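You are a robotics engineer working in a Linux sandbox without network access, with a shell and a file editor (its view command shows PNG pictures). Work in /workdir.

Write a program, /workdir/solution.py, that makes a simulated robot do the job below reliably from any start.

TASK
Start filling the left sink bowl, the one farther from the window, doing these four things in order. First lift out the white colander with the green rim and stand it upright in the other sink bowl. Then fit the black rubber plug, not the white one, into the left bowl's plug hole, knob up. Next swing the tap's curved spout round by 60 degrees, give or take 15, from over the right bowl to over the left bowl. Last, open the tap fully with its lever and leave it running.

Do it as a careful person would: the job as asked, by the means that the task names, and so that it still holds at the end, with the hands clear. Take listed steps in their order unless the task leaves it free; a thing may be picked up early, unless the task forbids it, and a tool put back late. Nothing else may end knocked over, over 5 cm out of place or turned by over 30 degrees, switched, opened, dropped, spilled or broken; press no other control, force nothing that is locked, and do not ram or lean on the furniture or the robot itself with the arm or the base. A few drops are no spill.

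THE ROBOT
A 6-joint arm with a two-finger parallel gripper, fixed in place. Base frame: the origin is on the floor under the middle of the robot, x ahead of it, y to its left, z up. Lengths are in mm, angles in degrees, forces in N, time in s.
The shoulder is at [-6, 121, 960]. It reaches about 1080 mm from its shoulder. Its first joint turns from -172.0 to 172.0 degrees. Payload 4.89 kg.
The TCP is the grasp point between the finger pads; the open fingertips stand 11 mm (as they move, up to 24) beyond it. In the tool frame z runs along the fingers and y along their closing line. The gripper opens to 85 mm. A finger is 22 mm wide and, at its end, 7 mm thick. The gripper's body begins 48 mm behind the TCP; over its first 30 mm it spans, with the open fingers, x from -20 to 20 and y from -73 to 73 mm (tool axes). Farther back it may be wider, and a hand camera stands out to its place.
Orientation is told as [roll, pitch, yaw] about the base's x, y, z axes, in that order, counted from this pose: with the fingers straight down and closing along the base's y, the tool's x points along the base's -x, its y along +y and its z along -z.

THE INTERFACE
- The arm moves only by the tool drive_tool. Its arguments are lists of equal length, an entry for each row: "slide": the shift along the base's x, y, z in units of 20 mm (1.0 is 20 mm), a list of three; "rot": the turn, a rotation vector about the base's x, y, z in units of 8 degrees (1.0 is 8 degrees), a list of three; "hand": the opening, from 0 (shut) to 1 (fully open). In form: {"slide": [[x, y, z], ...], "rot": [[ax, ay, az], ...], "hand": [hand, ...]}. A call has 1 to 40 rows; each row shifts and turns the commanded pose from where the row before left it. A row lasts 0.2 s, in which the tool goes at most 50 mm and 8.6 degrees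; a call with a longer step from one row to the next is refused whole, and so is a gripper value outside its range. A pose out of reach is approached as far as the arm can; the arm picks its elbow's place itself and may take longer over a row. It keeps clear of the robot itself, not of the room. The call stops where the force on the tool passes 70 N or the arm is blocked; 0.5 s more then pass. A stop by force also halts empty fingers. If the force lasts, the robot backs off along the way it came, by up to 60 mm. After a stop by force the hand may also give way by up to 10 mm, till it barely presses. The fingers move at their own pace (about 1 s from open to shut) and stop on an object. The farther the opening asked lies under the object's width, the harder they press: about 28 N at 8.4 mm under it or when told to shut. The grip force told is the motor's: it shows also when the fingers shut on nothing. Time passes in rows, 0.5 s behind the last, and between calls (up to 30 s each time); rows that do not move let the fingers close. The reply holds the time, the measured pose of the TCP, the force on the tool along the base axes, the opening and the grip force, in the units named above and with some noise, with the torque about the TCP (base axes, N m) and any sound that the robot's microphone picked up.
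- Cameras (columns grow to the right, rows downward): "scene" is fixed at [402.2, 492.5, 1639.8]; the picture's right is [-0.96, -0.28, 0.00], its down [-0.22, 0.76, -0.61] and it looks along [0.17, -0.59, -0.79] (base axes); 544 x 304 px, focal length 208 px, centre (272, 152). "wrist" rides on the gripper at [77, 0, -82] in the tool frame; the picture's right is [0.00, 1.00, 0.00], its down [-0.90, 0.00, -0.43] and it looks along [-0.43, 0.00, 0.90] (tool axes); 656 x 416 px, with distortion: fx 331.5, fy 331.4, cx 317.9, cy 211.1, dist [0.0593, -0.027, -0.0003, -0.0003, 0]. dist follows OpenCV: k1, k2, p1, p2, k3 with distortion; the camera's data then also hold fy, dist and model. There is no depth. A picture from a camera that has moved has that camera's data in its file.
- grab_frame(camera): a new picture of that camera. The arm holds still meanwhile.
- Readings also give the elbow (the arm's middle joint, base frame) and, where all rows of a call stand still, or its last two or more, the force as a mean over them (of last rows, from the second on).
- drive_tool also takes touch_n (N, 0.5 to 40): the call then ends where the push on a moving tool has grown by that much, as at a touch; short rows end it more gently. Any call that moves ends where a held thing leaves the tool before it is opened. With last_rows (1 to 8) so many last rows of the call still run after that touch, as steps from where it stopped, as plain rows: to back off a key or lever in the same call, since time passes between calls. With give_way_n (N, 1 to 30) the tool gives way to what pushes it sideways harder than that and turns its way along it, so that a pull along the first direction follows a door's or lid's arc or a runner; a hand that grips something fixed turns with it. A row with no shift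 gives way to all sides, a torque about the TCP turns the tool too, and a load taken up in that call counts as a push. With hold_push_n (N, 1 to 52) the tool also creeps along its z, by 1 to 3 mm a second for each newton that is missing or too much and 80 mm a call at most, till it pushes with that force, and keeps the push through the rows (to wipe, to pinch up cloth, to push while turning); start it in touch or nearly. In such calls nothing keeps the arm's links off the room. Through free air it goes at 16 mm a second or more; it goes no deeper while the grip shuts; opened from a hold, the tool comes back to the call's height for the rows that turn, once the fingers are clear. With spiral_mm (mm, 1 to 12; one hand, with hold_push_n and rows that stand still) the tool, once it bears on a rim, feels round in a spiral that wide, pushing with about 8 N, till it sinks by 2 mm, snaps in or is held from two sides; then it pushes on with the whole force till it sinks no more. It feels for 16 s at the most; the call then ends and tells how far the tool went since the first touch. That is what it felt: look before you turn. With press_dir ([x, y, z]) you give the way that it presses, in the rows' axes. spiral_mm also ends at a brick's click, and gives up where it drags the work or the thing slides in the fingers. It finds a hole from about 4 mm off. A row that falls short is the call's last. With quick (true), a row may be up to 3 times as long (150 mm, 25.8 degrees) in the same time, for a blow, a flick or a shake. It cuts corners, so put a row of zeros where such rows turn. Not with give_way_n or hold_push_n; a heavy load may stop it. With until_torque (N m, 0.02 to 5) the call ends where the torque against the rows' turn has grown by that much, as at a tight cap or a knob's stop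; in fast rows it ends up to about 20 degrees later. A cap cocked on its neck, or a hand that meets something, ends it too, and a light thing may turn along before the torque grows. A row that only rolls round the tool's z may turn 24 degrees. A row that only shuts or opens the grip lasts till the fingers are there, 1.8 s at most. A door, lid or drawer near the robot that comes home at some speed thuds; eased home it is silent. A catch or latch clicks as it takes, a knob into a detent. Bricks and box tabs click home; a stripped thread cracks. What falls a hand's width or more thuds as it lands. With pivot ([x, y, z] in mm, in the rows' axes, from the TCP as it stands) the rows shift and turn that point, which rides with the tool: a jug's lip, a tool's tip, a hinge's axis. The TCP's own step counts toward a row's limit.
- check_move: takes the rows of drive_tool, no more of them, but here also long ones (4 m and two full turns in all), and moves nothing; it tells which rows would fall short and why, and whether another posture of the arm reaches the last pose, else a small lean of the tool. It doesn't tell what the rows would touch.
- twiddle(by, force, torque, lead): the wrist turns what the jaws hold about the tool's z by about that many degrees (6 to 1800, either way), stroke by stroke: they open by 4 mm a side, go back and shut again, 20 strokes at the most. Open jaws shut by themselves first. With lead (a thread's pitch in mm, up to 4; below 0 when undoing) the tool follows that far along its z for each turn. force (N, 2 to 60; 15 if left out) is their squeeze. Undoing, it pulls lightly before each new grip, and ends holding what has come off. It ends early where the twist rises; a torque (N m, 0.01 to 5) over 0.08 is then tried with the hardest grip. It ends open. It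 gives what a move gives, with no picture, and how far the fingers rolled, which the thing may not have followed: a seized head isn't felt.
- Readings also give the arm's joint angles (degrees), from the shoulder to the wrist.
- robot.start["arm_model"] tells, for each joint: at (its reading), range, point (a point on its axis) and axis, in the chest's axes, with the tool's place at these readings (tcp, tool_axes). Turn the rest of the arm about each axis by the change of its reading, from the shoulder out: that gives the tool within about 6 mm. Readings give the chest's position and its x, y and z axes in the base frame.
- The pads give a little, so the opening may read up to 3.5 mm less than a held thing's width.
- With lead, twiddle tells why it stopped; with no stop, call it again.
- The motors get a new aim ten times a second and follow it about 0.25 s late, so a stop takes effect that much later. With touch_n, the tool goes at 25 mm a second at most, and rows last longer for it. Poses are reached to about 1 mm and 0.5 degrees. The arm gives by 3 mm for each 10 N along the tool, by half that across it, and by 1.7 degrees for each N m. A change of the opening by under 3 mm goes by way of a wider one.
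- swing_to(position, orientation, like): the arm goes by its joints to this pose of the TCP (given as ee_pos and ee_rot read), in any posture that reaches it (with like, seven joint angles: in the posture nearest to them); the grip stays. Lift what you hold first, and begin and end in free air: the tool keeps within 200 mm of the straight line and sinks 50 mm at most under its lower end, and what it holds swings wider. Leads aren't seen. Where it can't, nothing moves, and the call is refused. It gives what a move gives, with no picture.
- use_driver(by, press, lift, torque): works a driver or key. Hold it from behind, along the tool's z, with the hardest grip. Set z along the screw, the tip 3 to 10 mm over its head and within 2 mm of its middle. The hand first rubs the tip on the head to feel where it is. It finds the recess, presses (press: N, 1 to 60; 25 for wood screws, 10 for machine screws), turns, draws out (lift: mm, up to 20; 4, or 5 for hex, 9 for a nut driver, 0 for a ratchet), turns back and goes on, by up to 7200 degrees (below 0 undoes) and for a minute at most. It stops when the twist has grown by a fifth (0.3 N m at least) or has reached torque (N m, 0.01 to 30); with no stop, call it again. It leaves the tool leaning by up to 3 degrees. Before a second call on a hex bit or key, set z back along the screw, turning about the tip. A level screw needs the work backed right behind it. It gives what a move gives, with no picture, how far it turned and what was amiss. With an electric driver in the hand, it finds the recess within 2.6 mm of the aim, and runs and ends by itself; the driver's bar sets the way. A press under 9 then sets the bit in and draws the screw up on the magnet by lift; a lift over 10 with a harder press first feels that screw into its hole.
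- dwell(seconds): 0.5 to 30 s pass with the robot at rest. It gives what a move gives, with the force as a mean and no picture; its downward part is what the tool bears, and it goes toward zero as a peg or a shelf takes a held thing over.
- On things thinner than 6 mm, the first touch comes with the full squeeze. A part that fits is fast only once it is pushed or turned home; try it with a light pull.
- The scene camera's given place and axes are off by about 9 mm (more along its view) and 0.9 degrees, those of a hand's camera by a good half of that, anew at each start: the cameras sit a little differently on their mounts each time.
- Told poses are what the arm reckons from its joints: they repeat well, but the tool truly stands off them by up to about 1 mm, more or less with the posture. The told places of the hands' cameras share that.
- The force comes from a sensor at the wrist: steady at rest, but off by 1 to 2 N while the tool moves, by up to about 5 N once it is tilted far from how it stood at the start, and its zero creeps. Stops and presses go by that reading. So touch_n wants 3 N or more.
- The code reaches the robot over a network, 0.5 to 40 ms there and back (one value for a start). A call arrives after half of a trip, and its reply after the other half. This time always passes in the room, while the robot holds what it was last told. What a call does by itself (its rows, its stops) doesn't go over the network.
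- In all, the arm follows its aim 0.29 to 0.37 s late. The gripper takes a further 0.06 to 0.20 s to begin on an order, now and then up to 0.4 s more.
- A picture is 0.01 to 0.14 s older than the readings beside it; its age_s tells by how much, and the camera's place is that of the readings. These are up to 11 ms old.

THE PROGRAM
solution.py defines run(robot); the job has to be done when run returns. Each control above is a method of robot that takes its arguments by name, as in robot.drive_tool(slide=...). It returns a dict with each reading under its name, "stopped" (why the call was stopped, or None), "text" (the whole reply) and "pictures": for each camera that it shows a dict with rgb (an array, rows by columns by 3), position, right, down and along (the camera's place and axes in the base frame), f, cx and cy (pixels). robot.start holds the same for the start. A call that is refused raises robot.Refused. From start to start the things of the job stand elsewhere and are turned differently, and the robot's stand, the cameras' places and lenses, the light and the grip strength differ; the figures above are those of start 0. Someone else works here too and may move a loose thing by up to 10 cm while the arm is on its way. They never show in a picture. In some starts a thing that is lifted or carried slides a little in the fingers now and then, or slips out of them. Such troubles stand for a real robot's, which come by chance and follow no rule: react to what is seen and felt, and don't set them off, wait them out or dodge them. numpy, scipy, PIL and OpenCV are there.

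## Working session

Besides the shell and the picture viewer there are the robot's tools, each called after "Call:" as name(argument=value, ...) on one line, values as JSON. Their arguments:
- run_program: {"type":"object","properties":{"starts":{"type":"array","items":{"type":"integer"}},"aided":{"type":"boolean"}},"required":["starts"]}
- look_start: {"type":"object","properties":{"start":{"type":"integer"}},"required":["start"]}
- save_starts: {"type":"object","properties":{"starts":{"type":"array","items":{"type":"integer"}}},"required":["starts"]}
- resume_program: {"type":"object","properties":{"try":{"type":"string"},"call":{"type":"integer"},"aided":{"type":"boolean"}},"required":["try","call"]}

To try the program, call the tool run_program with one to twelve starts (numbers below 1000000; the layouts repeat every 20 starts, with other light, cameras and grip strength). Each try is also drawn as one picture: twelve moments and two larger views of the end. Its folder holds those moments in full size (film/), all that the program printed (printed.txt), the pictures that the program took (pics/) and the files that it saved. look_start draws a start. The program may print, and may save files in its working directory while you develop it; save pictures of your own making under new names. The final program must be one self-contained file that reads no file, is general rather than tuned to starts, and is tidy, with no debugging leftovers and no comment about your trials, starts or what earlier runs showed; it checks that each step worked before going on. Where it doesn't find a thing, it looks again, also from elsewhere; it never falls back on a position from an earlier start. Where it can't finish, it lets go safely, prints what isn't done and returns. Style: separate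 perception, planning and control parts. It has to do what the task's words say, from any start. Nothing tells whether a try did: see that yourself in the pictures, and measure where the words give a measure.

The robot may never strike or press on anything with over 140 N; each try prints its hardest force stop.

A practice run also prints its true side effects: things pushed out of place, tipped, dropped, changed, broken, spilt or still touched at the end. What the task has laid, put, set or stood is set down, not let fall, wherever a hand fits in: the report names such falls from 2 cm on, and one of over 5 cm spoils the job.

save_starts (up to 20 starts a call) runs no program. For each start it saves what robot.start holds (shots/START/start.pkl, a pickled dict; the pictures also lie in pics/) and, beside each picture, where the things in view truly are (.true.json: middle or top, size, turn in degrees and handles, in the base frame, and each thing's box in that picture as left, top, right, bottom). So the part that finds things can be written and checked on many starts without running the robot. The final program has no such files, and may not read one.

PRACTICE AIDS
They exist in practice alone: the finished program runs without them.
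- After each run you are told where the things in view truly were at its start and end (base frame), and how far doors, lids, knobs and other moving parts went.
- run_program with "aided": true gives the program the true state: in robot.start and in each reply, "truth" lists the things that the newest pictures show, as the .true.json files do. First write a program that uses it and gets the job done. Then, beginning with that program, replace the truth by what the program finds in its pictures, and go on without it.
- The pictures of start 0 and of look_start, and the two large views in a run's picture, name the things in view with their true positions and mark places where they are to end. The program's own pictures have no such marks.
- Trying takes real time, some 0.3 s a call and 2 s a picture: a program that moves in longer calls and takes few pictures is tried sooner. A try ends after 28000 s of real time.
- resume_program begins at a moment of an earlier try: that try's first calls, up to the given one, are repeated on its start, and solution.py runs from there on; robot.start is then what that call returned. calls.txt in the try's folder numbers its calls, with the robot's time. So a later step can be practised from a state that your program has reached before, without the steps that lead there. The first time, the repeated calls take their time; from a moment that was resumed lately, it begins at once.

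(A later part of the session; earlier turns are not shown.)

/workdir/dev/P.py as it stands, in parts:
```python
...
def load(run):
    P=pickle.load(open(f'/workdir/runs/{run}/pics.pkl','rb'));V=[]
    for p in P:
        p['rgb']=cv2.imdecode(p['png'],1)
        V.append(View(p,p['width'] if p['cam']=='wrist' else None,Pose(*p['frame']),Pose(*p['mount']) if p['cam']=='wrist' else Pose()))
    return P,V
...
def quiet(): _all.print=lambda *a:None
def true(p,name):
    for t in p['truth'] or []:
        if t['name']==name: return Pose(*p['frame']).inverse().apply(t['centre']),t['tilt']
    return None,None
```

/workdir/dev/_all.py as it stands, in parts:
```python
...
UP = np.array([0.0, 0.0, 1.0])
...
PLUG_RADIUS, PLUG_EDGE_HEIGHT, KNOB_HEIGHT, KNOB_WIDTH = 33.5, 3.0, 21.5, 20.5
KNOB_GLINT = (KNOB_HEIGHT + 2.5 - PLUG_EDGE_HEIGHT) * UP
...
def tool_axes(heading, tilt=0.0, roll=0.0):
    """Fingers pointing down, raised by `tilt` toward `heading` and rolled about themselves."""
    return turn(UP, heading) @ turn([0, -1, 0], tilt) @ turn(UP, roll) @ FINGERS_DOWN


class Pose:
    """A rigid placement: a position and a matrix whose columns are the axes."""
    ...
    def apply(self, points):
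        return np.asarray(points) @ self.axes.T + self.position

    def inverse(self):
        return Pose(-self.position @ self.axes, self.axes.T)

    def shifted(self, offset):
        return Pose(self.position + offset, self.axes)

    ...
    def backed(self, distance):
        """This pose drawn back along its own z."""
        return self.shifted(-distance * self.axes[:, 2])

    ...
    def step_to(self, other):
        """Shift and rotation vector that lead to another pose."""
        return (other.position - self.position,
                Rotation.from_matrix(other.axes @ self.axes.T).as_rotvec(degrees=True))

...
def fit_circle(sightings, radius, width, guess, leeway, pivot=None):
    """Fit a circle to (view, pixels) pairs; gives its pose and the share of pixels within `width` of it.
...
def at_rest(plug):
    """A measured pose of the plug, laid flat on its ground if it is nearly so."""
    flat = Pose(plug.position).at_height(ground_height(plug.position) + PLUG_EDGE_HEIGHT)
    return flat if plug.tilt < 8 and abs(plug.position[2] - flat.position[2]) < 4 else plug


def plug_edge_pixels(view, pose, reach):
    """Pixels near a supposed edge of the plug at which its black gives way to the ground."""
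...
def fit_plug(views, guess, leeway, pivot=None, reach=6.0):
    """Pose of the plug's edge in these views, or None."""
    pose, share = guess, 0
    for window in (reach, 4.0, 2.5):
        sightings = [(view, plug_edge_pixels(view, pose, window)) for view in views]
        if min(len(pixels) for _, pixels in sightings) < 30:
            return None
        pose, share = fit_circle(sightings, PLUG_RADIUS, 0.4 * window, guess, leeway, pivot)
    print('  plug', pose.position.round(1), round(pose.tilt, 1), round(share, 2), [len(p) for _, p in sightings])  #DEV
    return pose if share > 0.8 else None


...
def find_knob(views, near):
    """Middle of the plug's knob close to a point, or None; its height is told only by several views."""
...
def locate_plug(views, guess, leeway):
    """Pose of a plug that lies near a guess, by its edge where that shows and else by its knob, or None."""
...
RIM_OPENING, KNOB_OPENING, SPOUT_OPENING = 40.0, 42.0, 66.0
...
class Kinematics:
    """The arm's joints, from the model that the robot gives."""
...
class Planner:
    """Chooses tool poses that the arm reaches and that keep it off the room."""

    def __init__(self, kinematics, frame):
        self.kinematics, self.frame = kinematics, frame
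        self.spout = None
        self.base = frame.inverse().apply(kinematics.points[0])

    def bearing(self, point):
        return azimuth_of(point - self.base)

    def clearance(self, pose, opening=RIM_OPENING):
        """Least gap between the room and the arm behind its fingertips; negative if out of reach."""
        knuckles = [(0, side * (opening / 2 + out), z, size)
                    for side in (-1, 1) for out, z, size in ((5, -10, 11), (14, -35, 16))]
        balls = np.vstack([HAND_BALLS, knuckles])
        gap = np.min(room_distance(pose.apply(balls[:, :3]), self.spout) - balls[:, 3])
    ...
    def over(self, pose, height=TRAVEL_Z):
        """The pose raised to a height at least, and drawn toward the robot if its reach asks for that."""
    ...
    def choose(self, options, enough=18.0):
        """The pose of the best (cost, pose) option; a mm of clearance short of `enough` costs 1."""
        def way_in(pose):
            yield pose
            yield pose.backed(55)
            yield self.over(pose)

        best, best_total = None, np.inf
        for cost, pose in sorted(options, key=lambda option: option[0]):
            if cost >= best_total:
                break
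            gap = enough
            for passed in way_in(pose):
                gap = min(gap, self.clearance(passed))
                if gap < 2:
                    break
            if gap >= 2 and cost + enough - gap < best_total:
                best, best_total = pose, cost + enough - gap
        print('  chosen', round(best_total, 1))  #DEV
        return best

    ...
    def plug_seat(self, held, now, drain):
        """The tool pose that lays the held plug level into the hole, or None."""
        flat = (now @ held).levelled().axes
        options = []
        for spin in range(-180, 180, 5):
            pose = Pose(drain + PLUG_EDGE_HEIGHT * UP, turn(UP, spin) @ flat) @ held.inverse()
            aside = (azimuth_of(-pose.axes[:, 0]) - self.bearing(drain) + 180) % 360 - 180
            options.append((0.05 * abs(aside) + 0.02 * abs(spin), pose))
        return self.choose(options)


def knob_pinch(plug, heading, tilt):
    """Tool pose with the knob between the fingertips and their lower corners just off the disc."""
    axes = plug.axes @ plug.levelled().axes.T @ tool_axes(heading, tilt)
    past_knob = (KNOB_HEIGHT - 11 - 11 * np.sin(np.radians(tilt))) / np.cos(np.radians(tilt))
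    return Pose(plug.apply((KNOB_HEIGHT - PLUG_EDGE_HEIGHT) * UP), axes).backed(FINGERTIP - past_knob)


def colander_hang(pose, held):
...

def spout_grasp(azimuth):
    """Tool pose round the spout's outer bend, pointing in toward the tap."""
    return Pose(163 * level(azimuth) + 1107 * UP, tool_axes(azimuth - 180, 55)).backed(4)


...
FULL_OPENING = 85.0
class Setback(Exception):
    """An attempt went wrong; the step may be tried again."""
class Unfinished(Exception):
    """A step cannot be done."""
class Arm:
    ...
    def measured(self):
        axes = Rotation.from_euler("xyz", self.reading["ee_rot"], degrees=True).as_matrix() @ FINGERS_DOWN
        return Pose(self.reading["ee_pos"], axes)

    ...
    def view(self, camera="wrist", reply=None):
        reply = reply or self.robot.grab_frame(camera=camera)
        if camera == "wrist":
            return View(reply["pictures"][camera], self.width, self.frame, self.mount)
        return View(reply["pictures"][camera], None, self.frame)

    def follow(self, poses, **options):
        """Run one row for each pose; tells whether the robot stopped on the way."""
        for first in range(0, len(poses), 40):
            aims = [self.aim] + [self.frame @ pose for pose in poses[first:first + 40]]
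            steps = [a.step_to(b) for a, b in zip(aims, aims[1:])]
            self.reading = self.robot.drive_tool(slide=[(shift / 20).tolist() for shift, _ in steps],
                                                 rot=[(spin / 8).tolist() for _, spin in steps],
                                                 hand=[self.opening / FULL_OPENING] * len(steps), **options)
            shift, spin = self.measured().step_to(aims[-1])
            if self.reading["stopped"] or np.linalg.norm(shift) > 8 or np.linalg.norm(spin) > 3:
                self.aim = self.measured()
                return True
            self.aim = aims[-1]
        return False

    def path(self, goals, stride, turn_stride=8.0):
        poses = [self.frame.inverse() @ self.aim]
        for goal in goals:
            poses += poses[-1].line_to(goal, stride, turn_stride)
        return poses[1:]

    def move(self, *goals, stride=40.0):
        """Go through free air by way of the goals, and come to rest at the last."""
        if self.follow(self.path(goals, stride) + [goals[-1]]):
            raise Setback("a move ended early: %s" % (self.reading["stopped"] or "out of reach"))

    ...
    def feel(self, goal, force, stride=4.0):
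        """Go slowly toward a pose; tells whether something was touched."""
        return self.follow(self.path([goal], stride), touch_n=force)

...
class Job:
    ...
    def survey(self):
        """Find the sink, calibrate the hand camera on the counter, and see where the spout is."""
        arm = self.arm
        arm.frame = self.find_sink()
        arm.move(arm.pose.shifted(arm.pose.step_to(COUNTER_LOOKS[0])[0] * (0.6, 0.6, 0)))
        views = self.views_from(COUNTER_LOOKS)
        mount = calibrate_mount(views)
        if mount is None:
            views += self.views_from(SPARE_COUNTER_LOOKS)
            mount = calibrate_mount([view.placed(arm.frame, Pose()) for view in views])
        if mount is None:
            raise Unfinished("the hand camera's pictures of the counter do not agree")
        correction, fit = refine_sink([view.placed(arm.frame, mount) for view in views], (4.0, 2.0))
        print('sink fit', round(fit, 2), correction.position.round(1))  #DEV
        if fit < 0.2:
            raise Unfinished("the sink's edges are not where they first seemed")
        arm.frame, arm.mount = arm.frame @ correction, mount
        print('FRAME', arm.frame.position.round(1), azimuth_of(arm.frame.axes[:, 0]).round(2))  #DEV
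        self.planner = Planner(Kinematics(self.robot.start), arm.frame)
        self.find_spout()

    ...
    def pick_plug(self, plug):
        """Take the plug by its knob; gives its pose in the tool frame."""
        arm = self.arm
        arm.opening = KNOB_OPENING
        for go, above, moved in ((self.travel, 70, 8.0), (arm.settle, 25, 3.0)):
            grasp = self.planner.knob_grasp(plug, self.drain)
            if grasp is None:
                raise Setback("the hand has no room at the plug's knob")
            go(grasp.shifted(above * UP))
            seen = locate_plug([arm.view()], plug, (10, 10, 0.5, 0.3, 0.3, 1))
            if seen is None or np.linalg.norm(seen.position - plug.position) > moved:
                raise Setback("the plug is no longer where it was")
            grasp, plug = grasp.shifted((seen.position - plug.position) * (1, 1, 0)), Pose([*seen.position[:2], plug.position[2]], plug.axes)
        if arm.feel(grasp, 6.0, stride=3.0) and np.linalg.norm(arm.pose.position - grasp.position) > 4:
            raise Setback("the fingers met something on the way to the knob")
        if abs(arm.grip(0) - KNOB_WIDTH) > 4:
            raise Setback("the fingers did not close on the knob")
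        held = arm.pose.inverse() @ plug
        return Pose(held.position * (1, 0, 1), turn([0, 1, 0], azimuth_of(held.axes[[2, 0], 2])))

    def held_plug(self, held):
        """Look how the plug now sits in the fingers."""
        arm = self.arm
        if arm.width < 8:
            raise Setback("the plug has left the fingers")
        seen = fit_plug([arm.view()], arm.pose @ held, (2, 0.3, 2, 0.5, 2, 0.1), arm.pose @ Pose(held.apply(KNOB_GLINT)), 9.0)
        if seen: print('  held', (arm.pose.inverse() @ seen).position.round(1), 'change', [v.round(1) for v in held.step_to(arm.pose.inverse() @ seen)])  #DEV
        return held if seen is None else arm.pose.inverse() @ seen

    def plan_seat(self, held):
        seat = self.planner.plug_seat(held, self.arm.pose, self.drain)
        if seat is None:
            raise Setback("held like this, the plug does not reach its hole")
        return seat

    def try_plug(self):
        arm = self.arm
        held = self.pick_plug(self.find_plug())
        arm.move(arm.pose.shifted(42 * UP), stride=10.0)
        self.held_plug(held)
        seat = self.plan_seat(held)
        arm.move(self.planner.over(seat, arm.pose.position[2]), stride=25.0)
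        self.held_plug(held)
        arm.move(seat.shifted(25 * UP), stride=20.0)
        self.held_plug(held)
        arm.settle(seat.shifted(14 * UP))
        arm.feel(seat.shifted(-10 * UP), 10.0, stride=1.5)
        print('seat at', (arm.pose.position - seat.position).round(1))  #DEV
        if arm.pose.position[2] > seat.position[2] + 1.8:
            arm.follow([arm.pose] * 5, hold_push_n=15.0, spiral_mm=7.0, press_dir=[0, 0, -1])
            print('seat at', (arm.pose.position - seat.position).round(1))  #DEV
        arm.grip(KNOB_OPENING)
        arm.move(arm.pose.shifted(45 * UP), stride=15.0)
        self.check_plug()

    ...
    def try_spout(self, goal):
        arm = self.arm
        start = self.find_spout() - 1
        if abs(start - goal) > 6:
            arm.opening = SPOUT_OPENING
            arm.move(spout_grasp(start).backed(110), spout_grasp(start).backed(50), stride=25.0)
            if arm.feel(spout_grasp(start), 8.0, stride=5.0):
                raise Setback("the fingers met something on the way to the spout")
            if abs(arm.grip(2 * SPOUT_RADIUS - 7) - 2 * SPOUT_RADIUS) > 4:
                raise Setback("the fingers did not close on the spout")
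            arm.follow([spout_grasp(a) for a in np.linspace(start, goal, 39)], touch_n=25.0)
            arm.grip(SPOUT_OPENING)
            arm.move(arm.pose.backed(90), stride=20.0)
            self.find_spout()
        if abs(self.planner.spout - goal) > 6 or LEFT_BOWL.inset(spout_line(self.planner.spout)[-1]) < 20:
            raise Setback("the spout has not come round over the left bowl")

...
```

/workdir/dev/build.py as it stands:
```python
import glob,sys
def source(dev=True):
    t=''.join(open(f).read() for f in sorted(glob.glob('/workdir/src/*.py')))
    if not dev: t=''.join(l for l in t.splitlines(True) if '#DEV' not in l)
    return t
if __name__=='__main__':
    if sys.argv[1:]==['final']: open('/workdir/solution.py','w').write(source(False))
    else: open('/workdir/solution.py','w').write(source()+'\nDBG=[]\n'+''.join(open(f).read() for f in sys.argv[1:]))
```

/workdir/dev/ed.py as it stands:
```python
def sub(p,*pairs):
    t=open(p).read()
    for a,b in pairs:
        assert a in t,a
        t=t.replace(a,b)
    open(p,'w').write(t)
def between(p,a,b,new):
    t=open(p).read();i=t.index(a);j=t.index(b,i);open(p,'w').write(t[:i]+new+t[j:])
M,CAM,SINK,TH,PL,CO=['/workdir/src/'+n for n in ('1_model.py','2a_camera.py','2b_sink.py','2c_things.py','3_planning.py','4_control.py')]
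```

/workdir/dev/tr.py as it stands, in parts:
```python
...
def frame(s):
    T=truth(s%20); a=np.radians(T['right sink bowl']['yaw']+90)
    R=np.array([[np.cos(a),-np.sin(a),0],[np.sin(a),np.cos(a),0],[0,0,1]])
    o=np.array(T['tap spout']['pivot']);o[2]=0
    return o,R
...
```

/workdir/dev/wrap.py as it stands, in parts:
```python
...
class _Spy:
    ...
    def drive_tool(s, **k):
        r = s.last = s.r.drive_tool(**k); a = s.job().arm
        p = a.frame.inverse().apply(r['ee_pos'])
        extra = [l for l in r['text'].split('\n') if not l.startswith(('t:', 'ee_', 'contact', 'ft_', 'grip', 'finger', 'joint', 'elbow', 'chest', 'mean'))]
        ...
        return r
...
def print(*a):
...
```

```bash
cd /workdir; grep -v '^  \|^mount' runs/013_start15/printed.txt | head -12 | cut -c1-700; grep -n "body" runs/012_start15/log.txt | head -3 | cut -c1-400; cat dev/t7.py; cat dev/tr.py; cat dev/S.py
```

```text
sink fit 0.56 [  3.5 -14.    0. ]
FRAME [ 204.7 -920.5    0. ] -90.41
spout 217.71957567334175 base [-919.4520726  -151.29781978  960.        ]
{'stopped': None, 'text': "would fall short: row 1, 2, 3 (row 1: the arm would meet the robot's body; short by 50.0 mm and 10.0 degrees; another posture of the arm reaches the last pose)", 'would fall short': "row 1, 2, 3 (row 1: the arm would meet the robot's body; short by 50.0 mm and 10.0 degrees; another posture of the arm reaches the last pose)", 'truth': [{'name': 'colander', 'centre': [385.0, -731.0, 797.0], 'size': [161.0, 157.0, 85.0], 'yaw': 39.0, 'tilt': 0, 'foot_top_z': [755.0, 840.0]}, {'name': 'right sink bowl', 'top': [54.0, -737.0, 755.0], 'size': [180.0, 320.0], 'yaw': 180.0}, {'name': 'sink plug', 'centre': [344.0, -383.0, 913.0], 'size': [68.0, 66.0, 27.0], 'yaw': -116.0, 
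{'stopped': None, 'text': "would fall short: row 1, 2 (row 1: the arm would meet the robot's body; short by 46.0 mm and 7.0 degrees; another posture of the arm reaches the last pose)", 'would fall short': "row 1, 2 (row 1: the arm would meet the robot's body; short by 46.0 mm and 7.0 degrees; another posture of the arm reaches the last pose)", 'truth': [{'name': 'colander', 'centre': [385.0, -731.0, 797.0], 'size': [161.0, 157.0, 85.0], 'yaw': 39.0, 'tilt': 0, 'foot_top_z': [755.0, 840.0]}, {'name': 'right sink bowl', 'top': [54.0, -737.0, 755.0], 'size': [180.0, 320.0], 'yaw': 180.0}, {'name': 'sink plug', 'centre': [344.0, -383.0, 913.0], 'size': [68.0, 66.0, 27.0], 'yaw': -116.0, 'tilt': 
55 110 would fall short: row 1, 2 (row 1: the arm would meet the robot's body; short by 50.0 mm and 10.0 degrees; another posture of the arm reaches the last pose)
55 80 would fall short: row 1, 2 (row 1: the arm would meet the robot's body; short by 25.0 mm and 4.0 degrees; another posture of the arm reaches the last pose)
55 50 would fall short: row 1, 2 (row 1: the arm would meet the robot's body; short by 37.0 mm and 6.0 degrees; another posture of the arm reaches the last pose)
55 0 would fall short: row 1, 2 (row 1: the arm would meet the robot's body; short by 53.0 mm and 7.0 degrees; another posture of the arm reaches the last pose)
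45 110 would fall short: row 1, 2 (row 1: the arm would meet the robot's body; short by 10.0 mm and 2.0 degrees; another posture of the arm reaches the last pose)
45 80 would fall short: row 1, 2 (row 1: the arm would meet the robot's body; short by 18.0 mm and 4.0 degrees; another posture of the arm reaches the last pose)
45 50 would fall short: row 1, 2 (row 1: the arm would meet the robot's body; short by 26.0 mm and 5.0 degrees; another posture of the arm reaches the last pose)
136:    > t118 n10  [-244.8, -129.4, 1176.5] F [0.4, -2.2, 1.4] w 66.5 el 104.9 nder [-197, -151, 797] t0 plug [-154, 156, 763] t1 out of reach, approached as far as the arm can: row 4 (row 4: the arm would meet the robot's body; short by 4.0 mm and 1.0 degrees)
138:    > t118 n10 {'touch_n': 20.0} [-244.8, -129.5, 1176.1] F [0.0, -2.2, 1.3] w 66.5 el 105.0 nder [-197, -151, 797] t0 plug [-154, 156, 763] t1 out of reach, approached as far as the arm can: row 1 (row 1: the arm would meet the robot's body; short by 4.0 mm and 0.0 degrees)
139:    > t120 n4  [-245.0, -129.5, 1176.8] F [-0.2, -2.2, 1.2] w 85.2 el 104.9 nder [-197, -151, 797] t0 plug [-154, 156, 763] t1 out of reach, approached as far as the arm can: row 2 (row 2: the arm would meet the robot's body; short by 33.0 mm and 0.0 degrees)
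from P import *
import tr
for s in (1,8,10):
    K=Kinematics(tr.start(s));F=Pose(*tr.frame(s));pl=Planner(K,F,217.4)
    if s==1: print(K.limits.tolist(),K.angles)
    for tilt in (10,15,20,25,30,35,40):
        th=knob_pinch(Pose(DRAIN+3*UP),pl.bearing(DRAIN),tilt)
        print(s,tilt,[round(pl.clearance(th.at_height(z))) for z in (th.position[2],850,900,970,1010)])
import json,pickle,numpy as np
def things(s):
    T=[]
    for c in('scene','wrist'):
        for t in json.load(open(f'/workdir/shots/{s}/pics/000_{c}.true.json'))['things']:
            t=dict(t);t.pop('box',0)
            if t not in T:T.append(t)
    return T
def truth(s):
    T={}
    for t in things(s): T.setdefault(t['name'],t)
    return T
def start(s): return pickle.load(open(f'/workdir/shots/{s}/start.pkl','rb'))
def frame(s):
    T=truth(s%20); a=np.radians(T['right sink bowl']['yaw']+90)
    R=np.array([[np.cos(a),-np.sin(a),0],[np.sin(a),np.cos(a),0],[0,0,1]])
    o=np.array(T['tap spout']['pivot']);o[2]=0
    return o,R
if __name__=='__main__':
  for s in range(20):
    o,R=frame(s)
    print(s,'base in sink frame',(R.T@-o).round(),round(np.degrees(np.arctan2(R[1,0],R[0,0]))))
    for t in things(s):
        if 'centre' in t and 'tap' not in t['name']: print('   ',t['name'],(R.T@(t['centre']-o)).round(),t['size'])
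import sys; sys.path.insert(0,'/workdir/dev')
from build import source
open('/workdir/dev/_all.py','w').write(source()+'\nDBG=[]\n')
from _all import *
np.set_printoptions(suppress=True,precision=2,linewidth=200)
```

View /workdir/runs/012_start15/film.png

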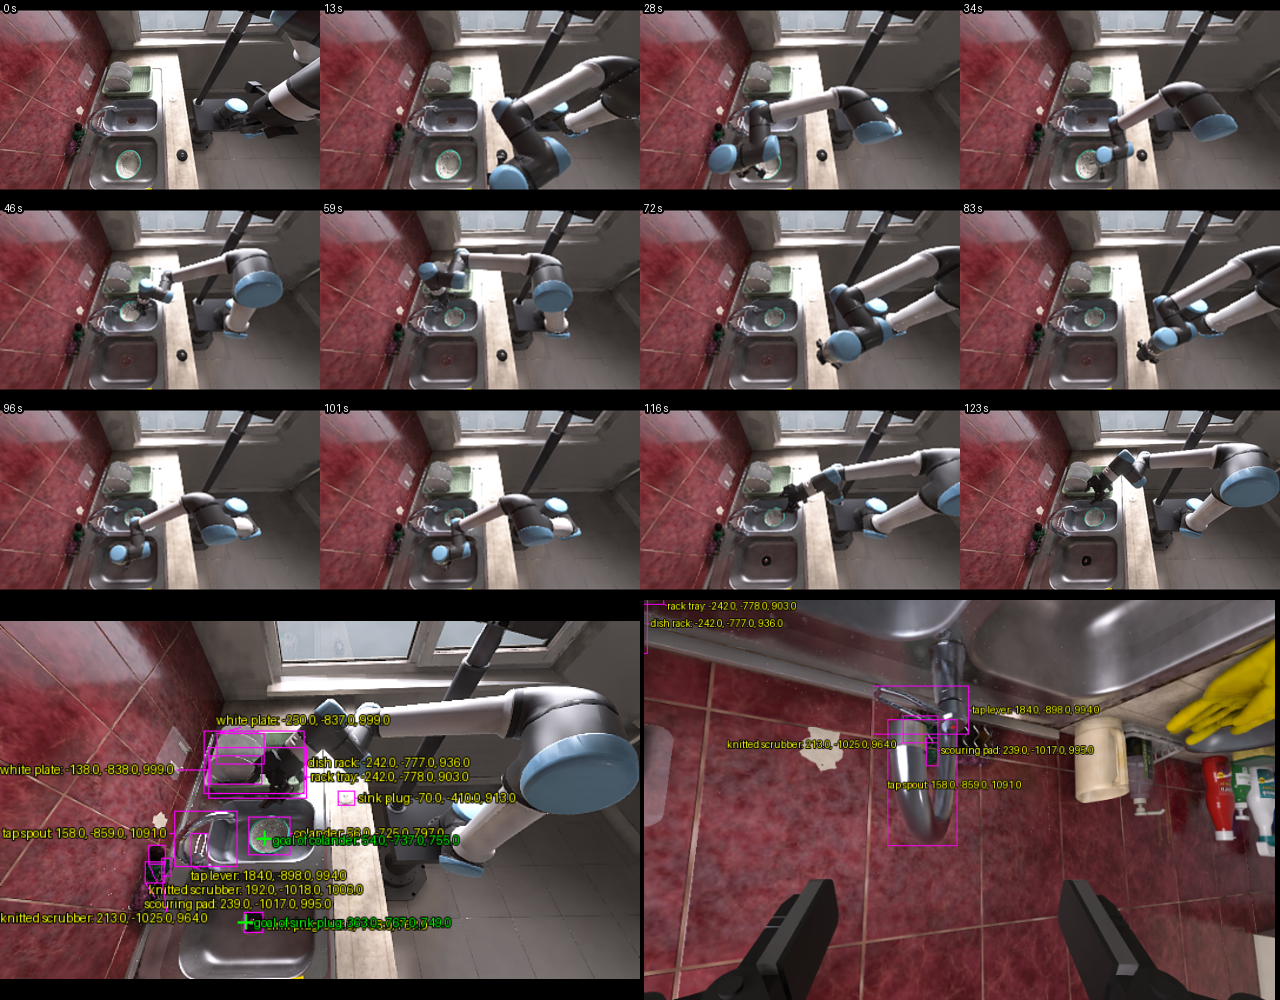

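```bash
cd /workdir/dev; cat > t8.py <<'EOF'
from P import *
import glob,os,_all
quiet()
for d in sorted(glob.glob('/workdir/runs/01[012]_*')):
    run=os.path.basename(d)
    try: P,V=load(run)
    except Exception as e: continue
    for p,v in zip(P,V):
        if 'pick_plug' in p['by']:
            c,t=true(p,'sink plug')
            if c is None: continue
            g=Pose([c[0],c[1],903])
            out=[]
            for lz in (0.5,3):
                pose=g
                for window in (6,4.0,2.5):
                    s=[(v,plug_edge_pixels(v,pose,window))]
                    pose,share=fit_circle(s,PLUG_RADIUS,0.4*window,g,(10,10,lz,.3,.3,1))
                out.append('%s %.2f n%d'%((pose.position-g.position).round(1),share,len(s[0][1])))
            k=find_knob([v],g.apply(KNOB_GLINT))
            print(run,round(p['tool'][0][2]),' | '.join(out),'knob',None if k is None else (k-g.apply(KNOB_GLINT)).round(1))
EOF
python3 t8.py
```

```text
011_start1 1006 [-0.8 -1.6  1.1] 1.00 n120 | [-1.3 -2.3  2.6] 1.00 n120 knob [-0.3 -1.3  0. ]
011_start1 962 [-1.  -2.1  0.5] 0.85 n84 | [-1.5 -2.6  1.8] 0.94 n85 knob [-1.8 -3.2 -0. ]
011_start3 1006 [-1.5  0.7  1.1] 0.97 n120 | [-1.9  0.3  2.3] 0.97 n120 knob [-0.9  0.7  0. ]
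011_start3 961 [-1.9  0.6  0.9] 0.92 n86 | [-2.3  0.2  2.1] 0.92 n86 knob [-2.3 -0.2 -0. ]
012_start10 1007 [ 0.3 -1.1  1.7] 0.99 n120 | [-0.5 -1.9  4.1] 1.00 n120 knob [ 1.4 -0.7  0. ]
012_start10 961 [ 0.4 -1.3  1.2] 0.84 n89 | [-0.3 -2.   3.5] 0.94 n89 knob [ 1.4 -1.1 -0. ]
012_start11 1007 [-1.1 -1.5  2.2] 0.99 n120 | [-2.2 -2.1  5.1] 0.98 n120 knob [ 1.5 -0.8 -0. ]
012_start11 961 [-1.1 -1.7  1.6] 0.77 n90 | [-2.1 -2.3  4.4] 0.98 n90 knob None
012_start11 1006 [-1.1 -1.3  2.1] 0.98 n120 | [-2.2 -1.9  4.9] 0.98 n120 knob [ 1.6 -0.6  0. ]
012_start11 960 [-1.1 -1.6  1.7] 0.76 n91 | [-2.2 -2.1  4.5] 0.97 n90 knob None
012_start11 1010 [-1.  -1.4  2.1] 0.99 n120 | [-2.1 -2.   5. ] 0.98 n120 knob [ 1.5 -0.8 -0. ]
012_start11 965 [-1.  -1.4  1.8] 0.72 n95 | [-2.2 -2.   4.9] 0.94 n94 knob None
012_start12 1007 [-0.2 -0.4  0.7] 1.00 n120 | [-0.4 -0.8  1.6] 1.00 n120 knob [ 0.2 -0.3  0. ]
012_start12 961 [-0.3 -0.4  0.7] 0.95 n91 | [-0.5 -0.9  1.7] 0.96 n92 knob [-0.4 -0.8  0. ]
012_start13 1007 [ 0.1 -0.4  1.6] 1.00 n120 | [-0.5 -1.1  3.7] 1.00 n120 knob [ 1.  -0.1  0. ]
012_start13 960 [ 0.  -1.   1.3] 0.96 n92 | [-0.5 -1.6  3.3] 1.00 n92 knob [ 0.9 -1.  -0. ]
012_start14 1007 [ 0.2 -1.3  0.8] 1.00 n120 | [-0.  -1.6  1.8] 1.00 n120 knob [ 0.8 -1.6  0. ]
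012_start14 961 [-0.1 -1.5  0.9] 0.94 n93 | [-0.4 -1.9  1.8] 0.94 n93 knob [ 0.3 -2.3 -0. ]
012_start15 1005 [-0.4 -0.5  1.8] 0.97 n120 | [-1.4 -1.3  4.5] 0.99 n120 knob [ 0.9 -0.1 -0. ]
012_start15 961 [-0.8 -0.6  0.9] 0.76 n79 | [-2.  -1.4  4.2] 0.97 n78 knob [-0.5 -0.7 -0. ]
012_start16 1005 [ 0.6 -0.1  0.8] 1.00 n120 | [ 0.2 -0.4  1.9] 1.00 n120 knob [ 1.4 -0.4 -0. ]
012_start16 961 [ 0.2 -0.3  1. ] 0.92 n95 | [-0.3 -0.7  2.1] 0.92 n95 knob [ 0.4 -1.  -0. ]
012_start17 1008 [ 0.2 -1.1  1.2] 1.00 n120 | [-0.2 -1.7  2.7] 1.00 n120 knob [ 0.4 -1.1 -0. ]
012_start17 961 [-0.3 -1.3  0.7] 0.88 n82 | [-0.6 -1.8  2. ] 0.90 n81 knob [-0.6 -2.3 -0. ]
012_start18 1005 [-0.6  0.8  1.6] 1.00 n120 | [-1.3  0.3  3.7] 1.00 n120 knob [1.4 1.3 0. ]
012_start18 961 [-0.6  0.5  1.2] 0.93 n85 | [-1.3 -0.   3.3] 0.95 n85 knob None
012_start19 1006 [0.8 1.5 1.3] 1.00 n120 | [0.5 0.9 2.9] 1.00 n120 knob [1.  1.8 0. ]
012_start19 961 [1.9 3.3 0.5] 1.00 n66 | [0.9 2.7 2.7] 1.00 n64 knob [ 1.5  2.  -0. ]
012_start19 1005 [1.2 1.6 1.3] 1.00 n120 | [0.9 1.  3. ] 1.00 n120 knob [1.5 1.9 0. ]
012_start19 961 [1.1 1.7 1.2] 1.00 n100 | [0.8 1.2 2.4] 1.00 n99 knob [1.2 1.7 0. ]
```

```bash
cd /workdir/dev; cat > e1.py <<'EOF'
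from ed import *
sub(TH,("abs(plug.position[2] - flat.position[2]) < 4 else plug","abs(plug.position[2] - flat.position[2]) < 8 else plug"),
       ("return pose if share > 0.8 else None","return pose if share > 0.75 else None"))
sub(PL,('''    """Chooses tool poses that the arm reaches and that keep it off the room."""

    def __init__(self, kinematics, frame):
        self.kinematics, self.frame = kinematics, frame
''','''    """Chooses tool poses that the arm reaches and that keep it off the room.

    `reaches` tells whether the robot would follow a list of poses from where it now is.
    """

    def __init__(self, kinematics, frame, reaches):
        self.kinematics, self.frame, self.reaches = kinematics, frame, reaches
'''),
("            if gap >= 2 and cost + enough - gap < best_total:\n","            if gap >= 2 and cost + enough - gap < best_total and self.reaches([self.over(pose), pose]):\n"),
('''            options.append((0.05 * abs(aside) + 0.02 * abs(spin), pose))
        return self.choose(options)
''','''            options.append((0.05 * abs(aside) + 0.02 * abs(spin), pose))
        return self.choose(options)

    def spout_arc(self, start, goal):
        """Tool poses that lead the spout by its outer bend from one azimuth to another, or None."""
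        for tilt in (55, 42, 30, 20):
            arc = [spout_grasp(azimuth, tilt) for azimuth in np.linspace(start, goal, 39)]
            if self.reaches([spout_grasp(start + 4, tilt).backed(110), *arc[::19], arc[-1].backed(90)]):
                return arc
        return None
'''),
('''def spout_grasp(azimuth):''','''def spout_grasp(azimuth, tilt):'''),
("tool_axes(azimuth - 180, 55)).backed(4)","tool_axes(azimuth - 180, tilt)).backed(4)"))
between(CO,"    def follow(self, poses, **options):","            shift, spin = self.measured().step_to(aims[-1])",'''    def rows(self, poses):
        aims = [self.aim] + [self.frame @ pose for pose in poses]
        steps = [a.step_to(b) for a, b in zip(aims, aims[1:])]
        return {"slide": [(shift / 20).tolist() for shift, _ in steps],
                "rot": [(spin / 8).tolist() for _, spin in steps],
                "hand": [self.opening / FULL_OPENING] * len(steps)}

    def reaches(self, poses):
        return "fall short" not in self.robot.check_move(**self.rows(poses))["text"]

    def follow(self, poses, **options):
        """Run one row for each pose; tells whether the robot stopped on the way."""
        for first in range(0, len(poses), 40):
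            part = poses[first:first + 40]
            self.reading = self.robot.drive_tool(**self.rows(part), **options)
            self.aim = self.frame @ part[-1]
''')
sub(CO,("self.measured().step_to(aims[-1])","self.measured().step_to(self.aim)"),("            self.aim = aims[-1]\n",""),
("Planner(Kinematics(self.robot.start), arm.frame)","Planner(Kinematics(self.robot.start), arm.frame, arm.reaches)"),
('''            seen = locate_plug([arm.view()], plug, (10, 10, 0.5, 0.3, 0.3, 1))
            if seen is None or np.linalg.norm(seen.position - plug.position) > moved:
                raise Setback("the plug is no longer where it was")
            grasp, plug = grasp.shifted((seen.position - plug.position) * (1, 1, 0)), Pose([*seen.position[:2], plug.position[2]], plug.axes)
''','''            seen = locate_plug([arm.view()], plug, (10, 10, 1.2, 0.3, 0.3, 1))
            offset = None if seen is None else (seen.position - plug.position) * (1, 1, 0)
            if offset is None or np.linalg.norm(offset) > moved:
                raise Setback("the plug is no longer where it was")
            grasp, plug = grasp.shifted(offset), plug.shifted(offset)
'''),("(arm.settle, 25, 3.0)","(arm.settle, 25, 4.0)"),
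('''            arm.opening = SPOUT_OPENING
            arm.move(spout_grasp(start).backed(110), spout_grasp(start).backed(50), stride=25.0)
            if arm.feel(spout_grasp(start), 8.0, stride=5.0):''','''            arc = self.planner.spout_arc(start, goal)
            if arc is None:
                raise Unfinished("the arm cannot follow the spout's arc")
            arm.opening = SPOUT_OPENING
            arm.move(arc[0].backed(110), arc[0].backed(50), stride=25.0)
            if arm.feel(arc[0], 8.0, stride=5.0):'''),
("arm.follow([spout_grasp(a) for a in np.linspace(start, goal, 39)], touch_n=25.0)","arm.follow(arc, touch_n=25.0)"))
between(CO,"    def held_plug(self, held):","    def plan_seat",'''    def held_plug(self, held):
        """Look whether the plug has slid or swung in the fingers; gives its pose in the tool frame."""
        arm = self.arm
        if arm.width < 8:
            self.plug_hint = None
            raise Setback("the plug has left the fingers")
        knob = arm.pose @ Pose(held.apply(KNOB_GLINT))
        seen = fit_plug([arm.view()], arm.pose @ held, (2, 0.3, 2, 0.5, 2, 0.1), knob, 9.0)
        if seen is not None:
            shift, spin = (arm.pose @ held).step_to(seen)
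            print('  held change', shift.round(1), spin.round(1))  #DEV
            if np.linalg.norm(shift) > 4 or np.linalg.norm(spin) > 6:
                print('Setback? plug slid', shift.round(1), spin.round(1))  #DEV
                return arm.pose.inverse() @ seen
        return held

''')
sub(CO,('''        self.held_plug(held)
        seat = self.plan_seat(held)
        arm.move(self.planner.over(seat, arm.pose.position[2]), stride=25.0)
        self.held_plug(held)
        arm.move(seat.shifted(25 * UP), stride=20.0)
        self.held_plug(held)
''','''        held = self.held_plug(held)
        arm.move(self.planner.over(self.plan_seat(held), arm.pose.position[2]), stride=25.0)
        held = self.held_plug(held)
        arm.move(self.plan_seat(held).shifted(25 * UP), stride=20.0)
        seat = self.plan_seat(self.held_plug(held))
'''))
EOF
python3 e1.py; cd ..; python3 dev/build.py dev/wrap.py; grep -h "  held" runs/01[12]_*/log.txt | cut -c1-120
```

```text
  held [ 3.5 -0.2 34.2] change [array([-0.3, -0.2,  0.7]), array([ 0. , -0.9, -0. ])]
  held [ 3.8 -0.4 33.7] change [array([-0. , -0.4,  0.2]), array([ 0.1, -0.3, -0. ])]
  held [ 2.2 -0.9 33. ] change [array([-0.5, -0.9,  0.6]), array([ 0.4, -0.6, -0. ])]
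  held [ 3.1 -0.4 33.9] change [array([ 0.3, -0.4,  1.4]), array([ 0.2, -1.1, -0. ])]
  held [ 1.6  0.1 35.3] change [array([-1.2,  0.1,  2.9]), array([-0. , -2.5, -0. ])]
  held [ 3.1 -0.  34.3] change [array([-0.4, -0. ,  1.3]), array([ 0. , -1.2, -0. ])]
  held [ 3.3  0.2 34. ] change [array([-0.2,  0.2,  1. ]), array([-0.1, -0.7,  0. ])]
  held [ 2.9 -0.6 33.8] change [array([-0.3, -0.6,  0.9]), array([ 0.3,  0.1, -0. ])]
  held [ 3.4 -0.3 33.6] change [array([ 0.2, -0.3,  0.7]), array([ 0.1,  0.1, -0. ])]
  held [ 3.2 -0.7 33.7] change [array([-0.6, -0.7,  0.4]), array([ 0.5, -0.1, -0. ])]
  held [ 1.8  0.  35. ] change [array([-2.1,  0. ,  1.7]), array([ 0.1, -2.2, -0. ])]
  held [ 3.3  0.2 32.8] change [array([0.1, 0.2, 0.6]), array([-0.1, -0.6,  0. ])]
  held [ 3.3 -0.4 33.8] change [array([ 0.1, -0.4,  0.4]), array([ 0.2, -0.5, -0. ])]
  held [ 2.5  0.4 33.1] change [array([-0.8,  0.4,  0.3]), array([-0.2, -0.6,  0. ])]
  held [ 2.8  0.2 32.7] change [array([-0. ,  0.2, -0. ]), array([-0.1, -0.5,  0. ])]
  held [ 3.8  0.4 33.3] change [array([0.9, 0.4, 0.6]), array([-0.4, -0.6,  0. ])]
```

Call:
run_program(starts=[15,18], aided=true)

```text
start 15: the program ran to its end; ended at 168 s after 127 calls; force stops 0; side effects: none; picture: runs/014_start15/film.png
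truly, at the start (base frame, mm): colander middle [385.0, -731.0, 797.0], turned 39.0 degrees; right sink bowl top [54.0, -737.0, 755.0], turned 180.0 degrees; sink plug middle [344.0, -383.0, 913.0], turned -116.0 degrees; left plug hole top [363.0, -767.0, 749.0], turned 180.0 degrees; tap spout middle [158.0, -859.0, 1091.0], turned to 62.0 degrees (shut 0.0, open 62.0); tap lever middle [184.0, -898.0, 994.0], turned to -0.0 degrees (shut 0.0, open 28.0)
truly, at the end (base frame, mm): colander middle [56.0, -720.0, 797.0], turned 35.0 degrees; right sink bowl top [54.0, -737.0, 755.0], turned 180.0 degrees; sink plug middle [364.0, -768.0, 763.0], turned -132.0 degrees; left plug hole top [363.0, -767.0, 749.0], turned 180.0 degrees; tap spout middle [234.0, -848.0, 1091.0], turned to 3.4 degrees (shut 0.0, open 62.0); tap lever middle [188.0, -895.0, 1000.0], turned to 28.0 degrees (shut 0.0, open 28.0); sink plug middle [-70.0, -410.0, 913.0], turned 180.0 degrees; white plate middle [-138.0, -838.0, 999.0], turned -173.0 degrees
truly, parts that move: tap spout turns from 0 (shut) to 62 (open) degrees: 62 at the start, 3.4 to 62 on the way, 3.4 at the end; tap lever turns from 0 (shut) to 28 (open) degrees: -0 at the start, -0 to 28 on the way, 28 at the end
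Done: open the tap

start 18: the program ran to its end; ended at 163 s after 127 calls; force stops 0; side effects: none; picture: runs/014_start18/film.png
truly, at the start (base frame, mm): colander middle [350.0, -724.0, 797.0], turned -180.0 degrees; right sink bowl top [54.0, -737.0, 755.0], turned 180.0 degrees; sink plug middle [331.0, -382.0, 913.0], turned -121.0 degrees; left plug hole top [363.0, -767.0, 749.0], turned 180.0 degrees; tap spout middle [159.0, -859.0, 1091.0], turned to 62.0 degrees (shut 0.0, open 62.0); tap lever middle [185.0, -898.0, 994.0], turned to -0.0 degrees (shut 0.0, open 28.0); sink plug middle [-36.0, -410.0, 913.0], turned 180.0 degrees
truly, at the end (base frame, mm): colander middle [57.0, -722.0, 797.0], turned 177.0 degrees; right sink bowl top [54.0, -737.0, 755.0], turned 180.0 degrees; sink plug middle [364.0, -767.0, 763.0], turned -136.0 degrees; left plug hole top [363.0, -767.0, 749.0], turned 180.0 degrees; tap spout middle [235.0, -848.0, 1091.0], turned to 3.1 degrees (shut 0.0, open 62.0); tap lever middle [189.0, -895.0, 1000.0], turned to 28.0 degrees (shut 0.0, open 28.0); white plate middle [-137.0, -838.0, 999.0], turned -173.0 degrees
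truly, parts that move: tap spout turns from 0 (shut) to 62 (open) degrees: 62 at the start, 3.1 to 62 on the way, 3.1 at the end; tap lever turns from 0 (shut) to 28 (open) degrees: -0 at the start, -0 to 28 on the way, 28 at the end
Done: open the tap
```

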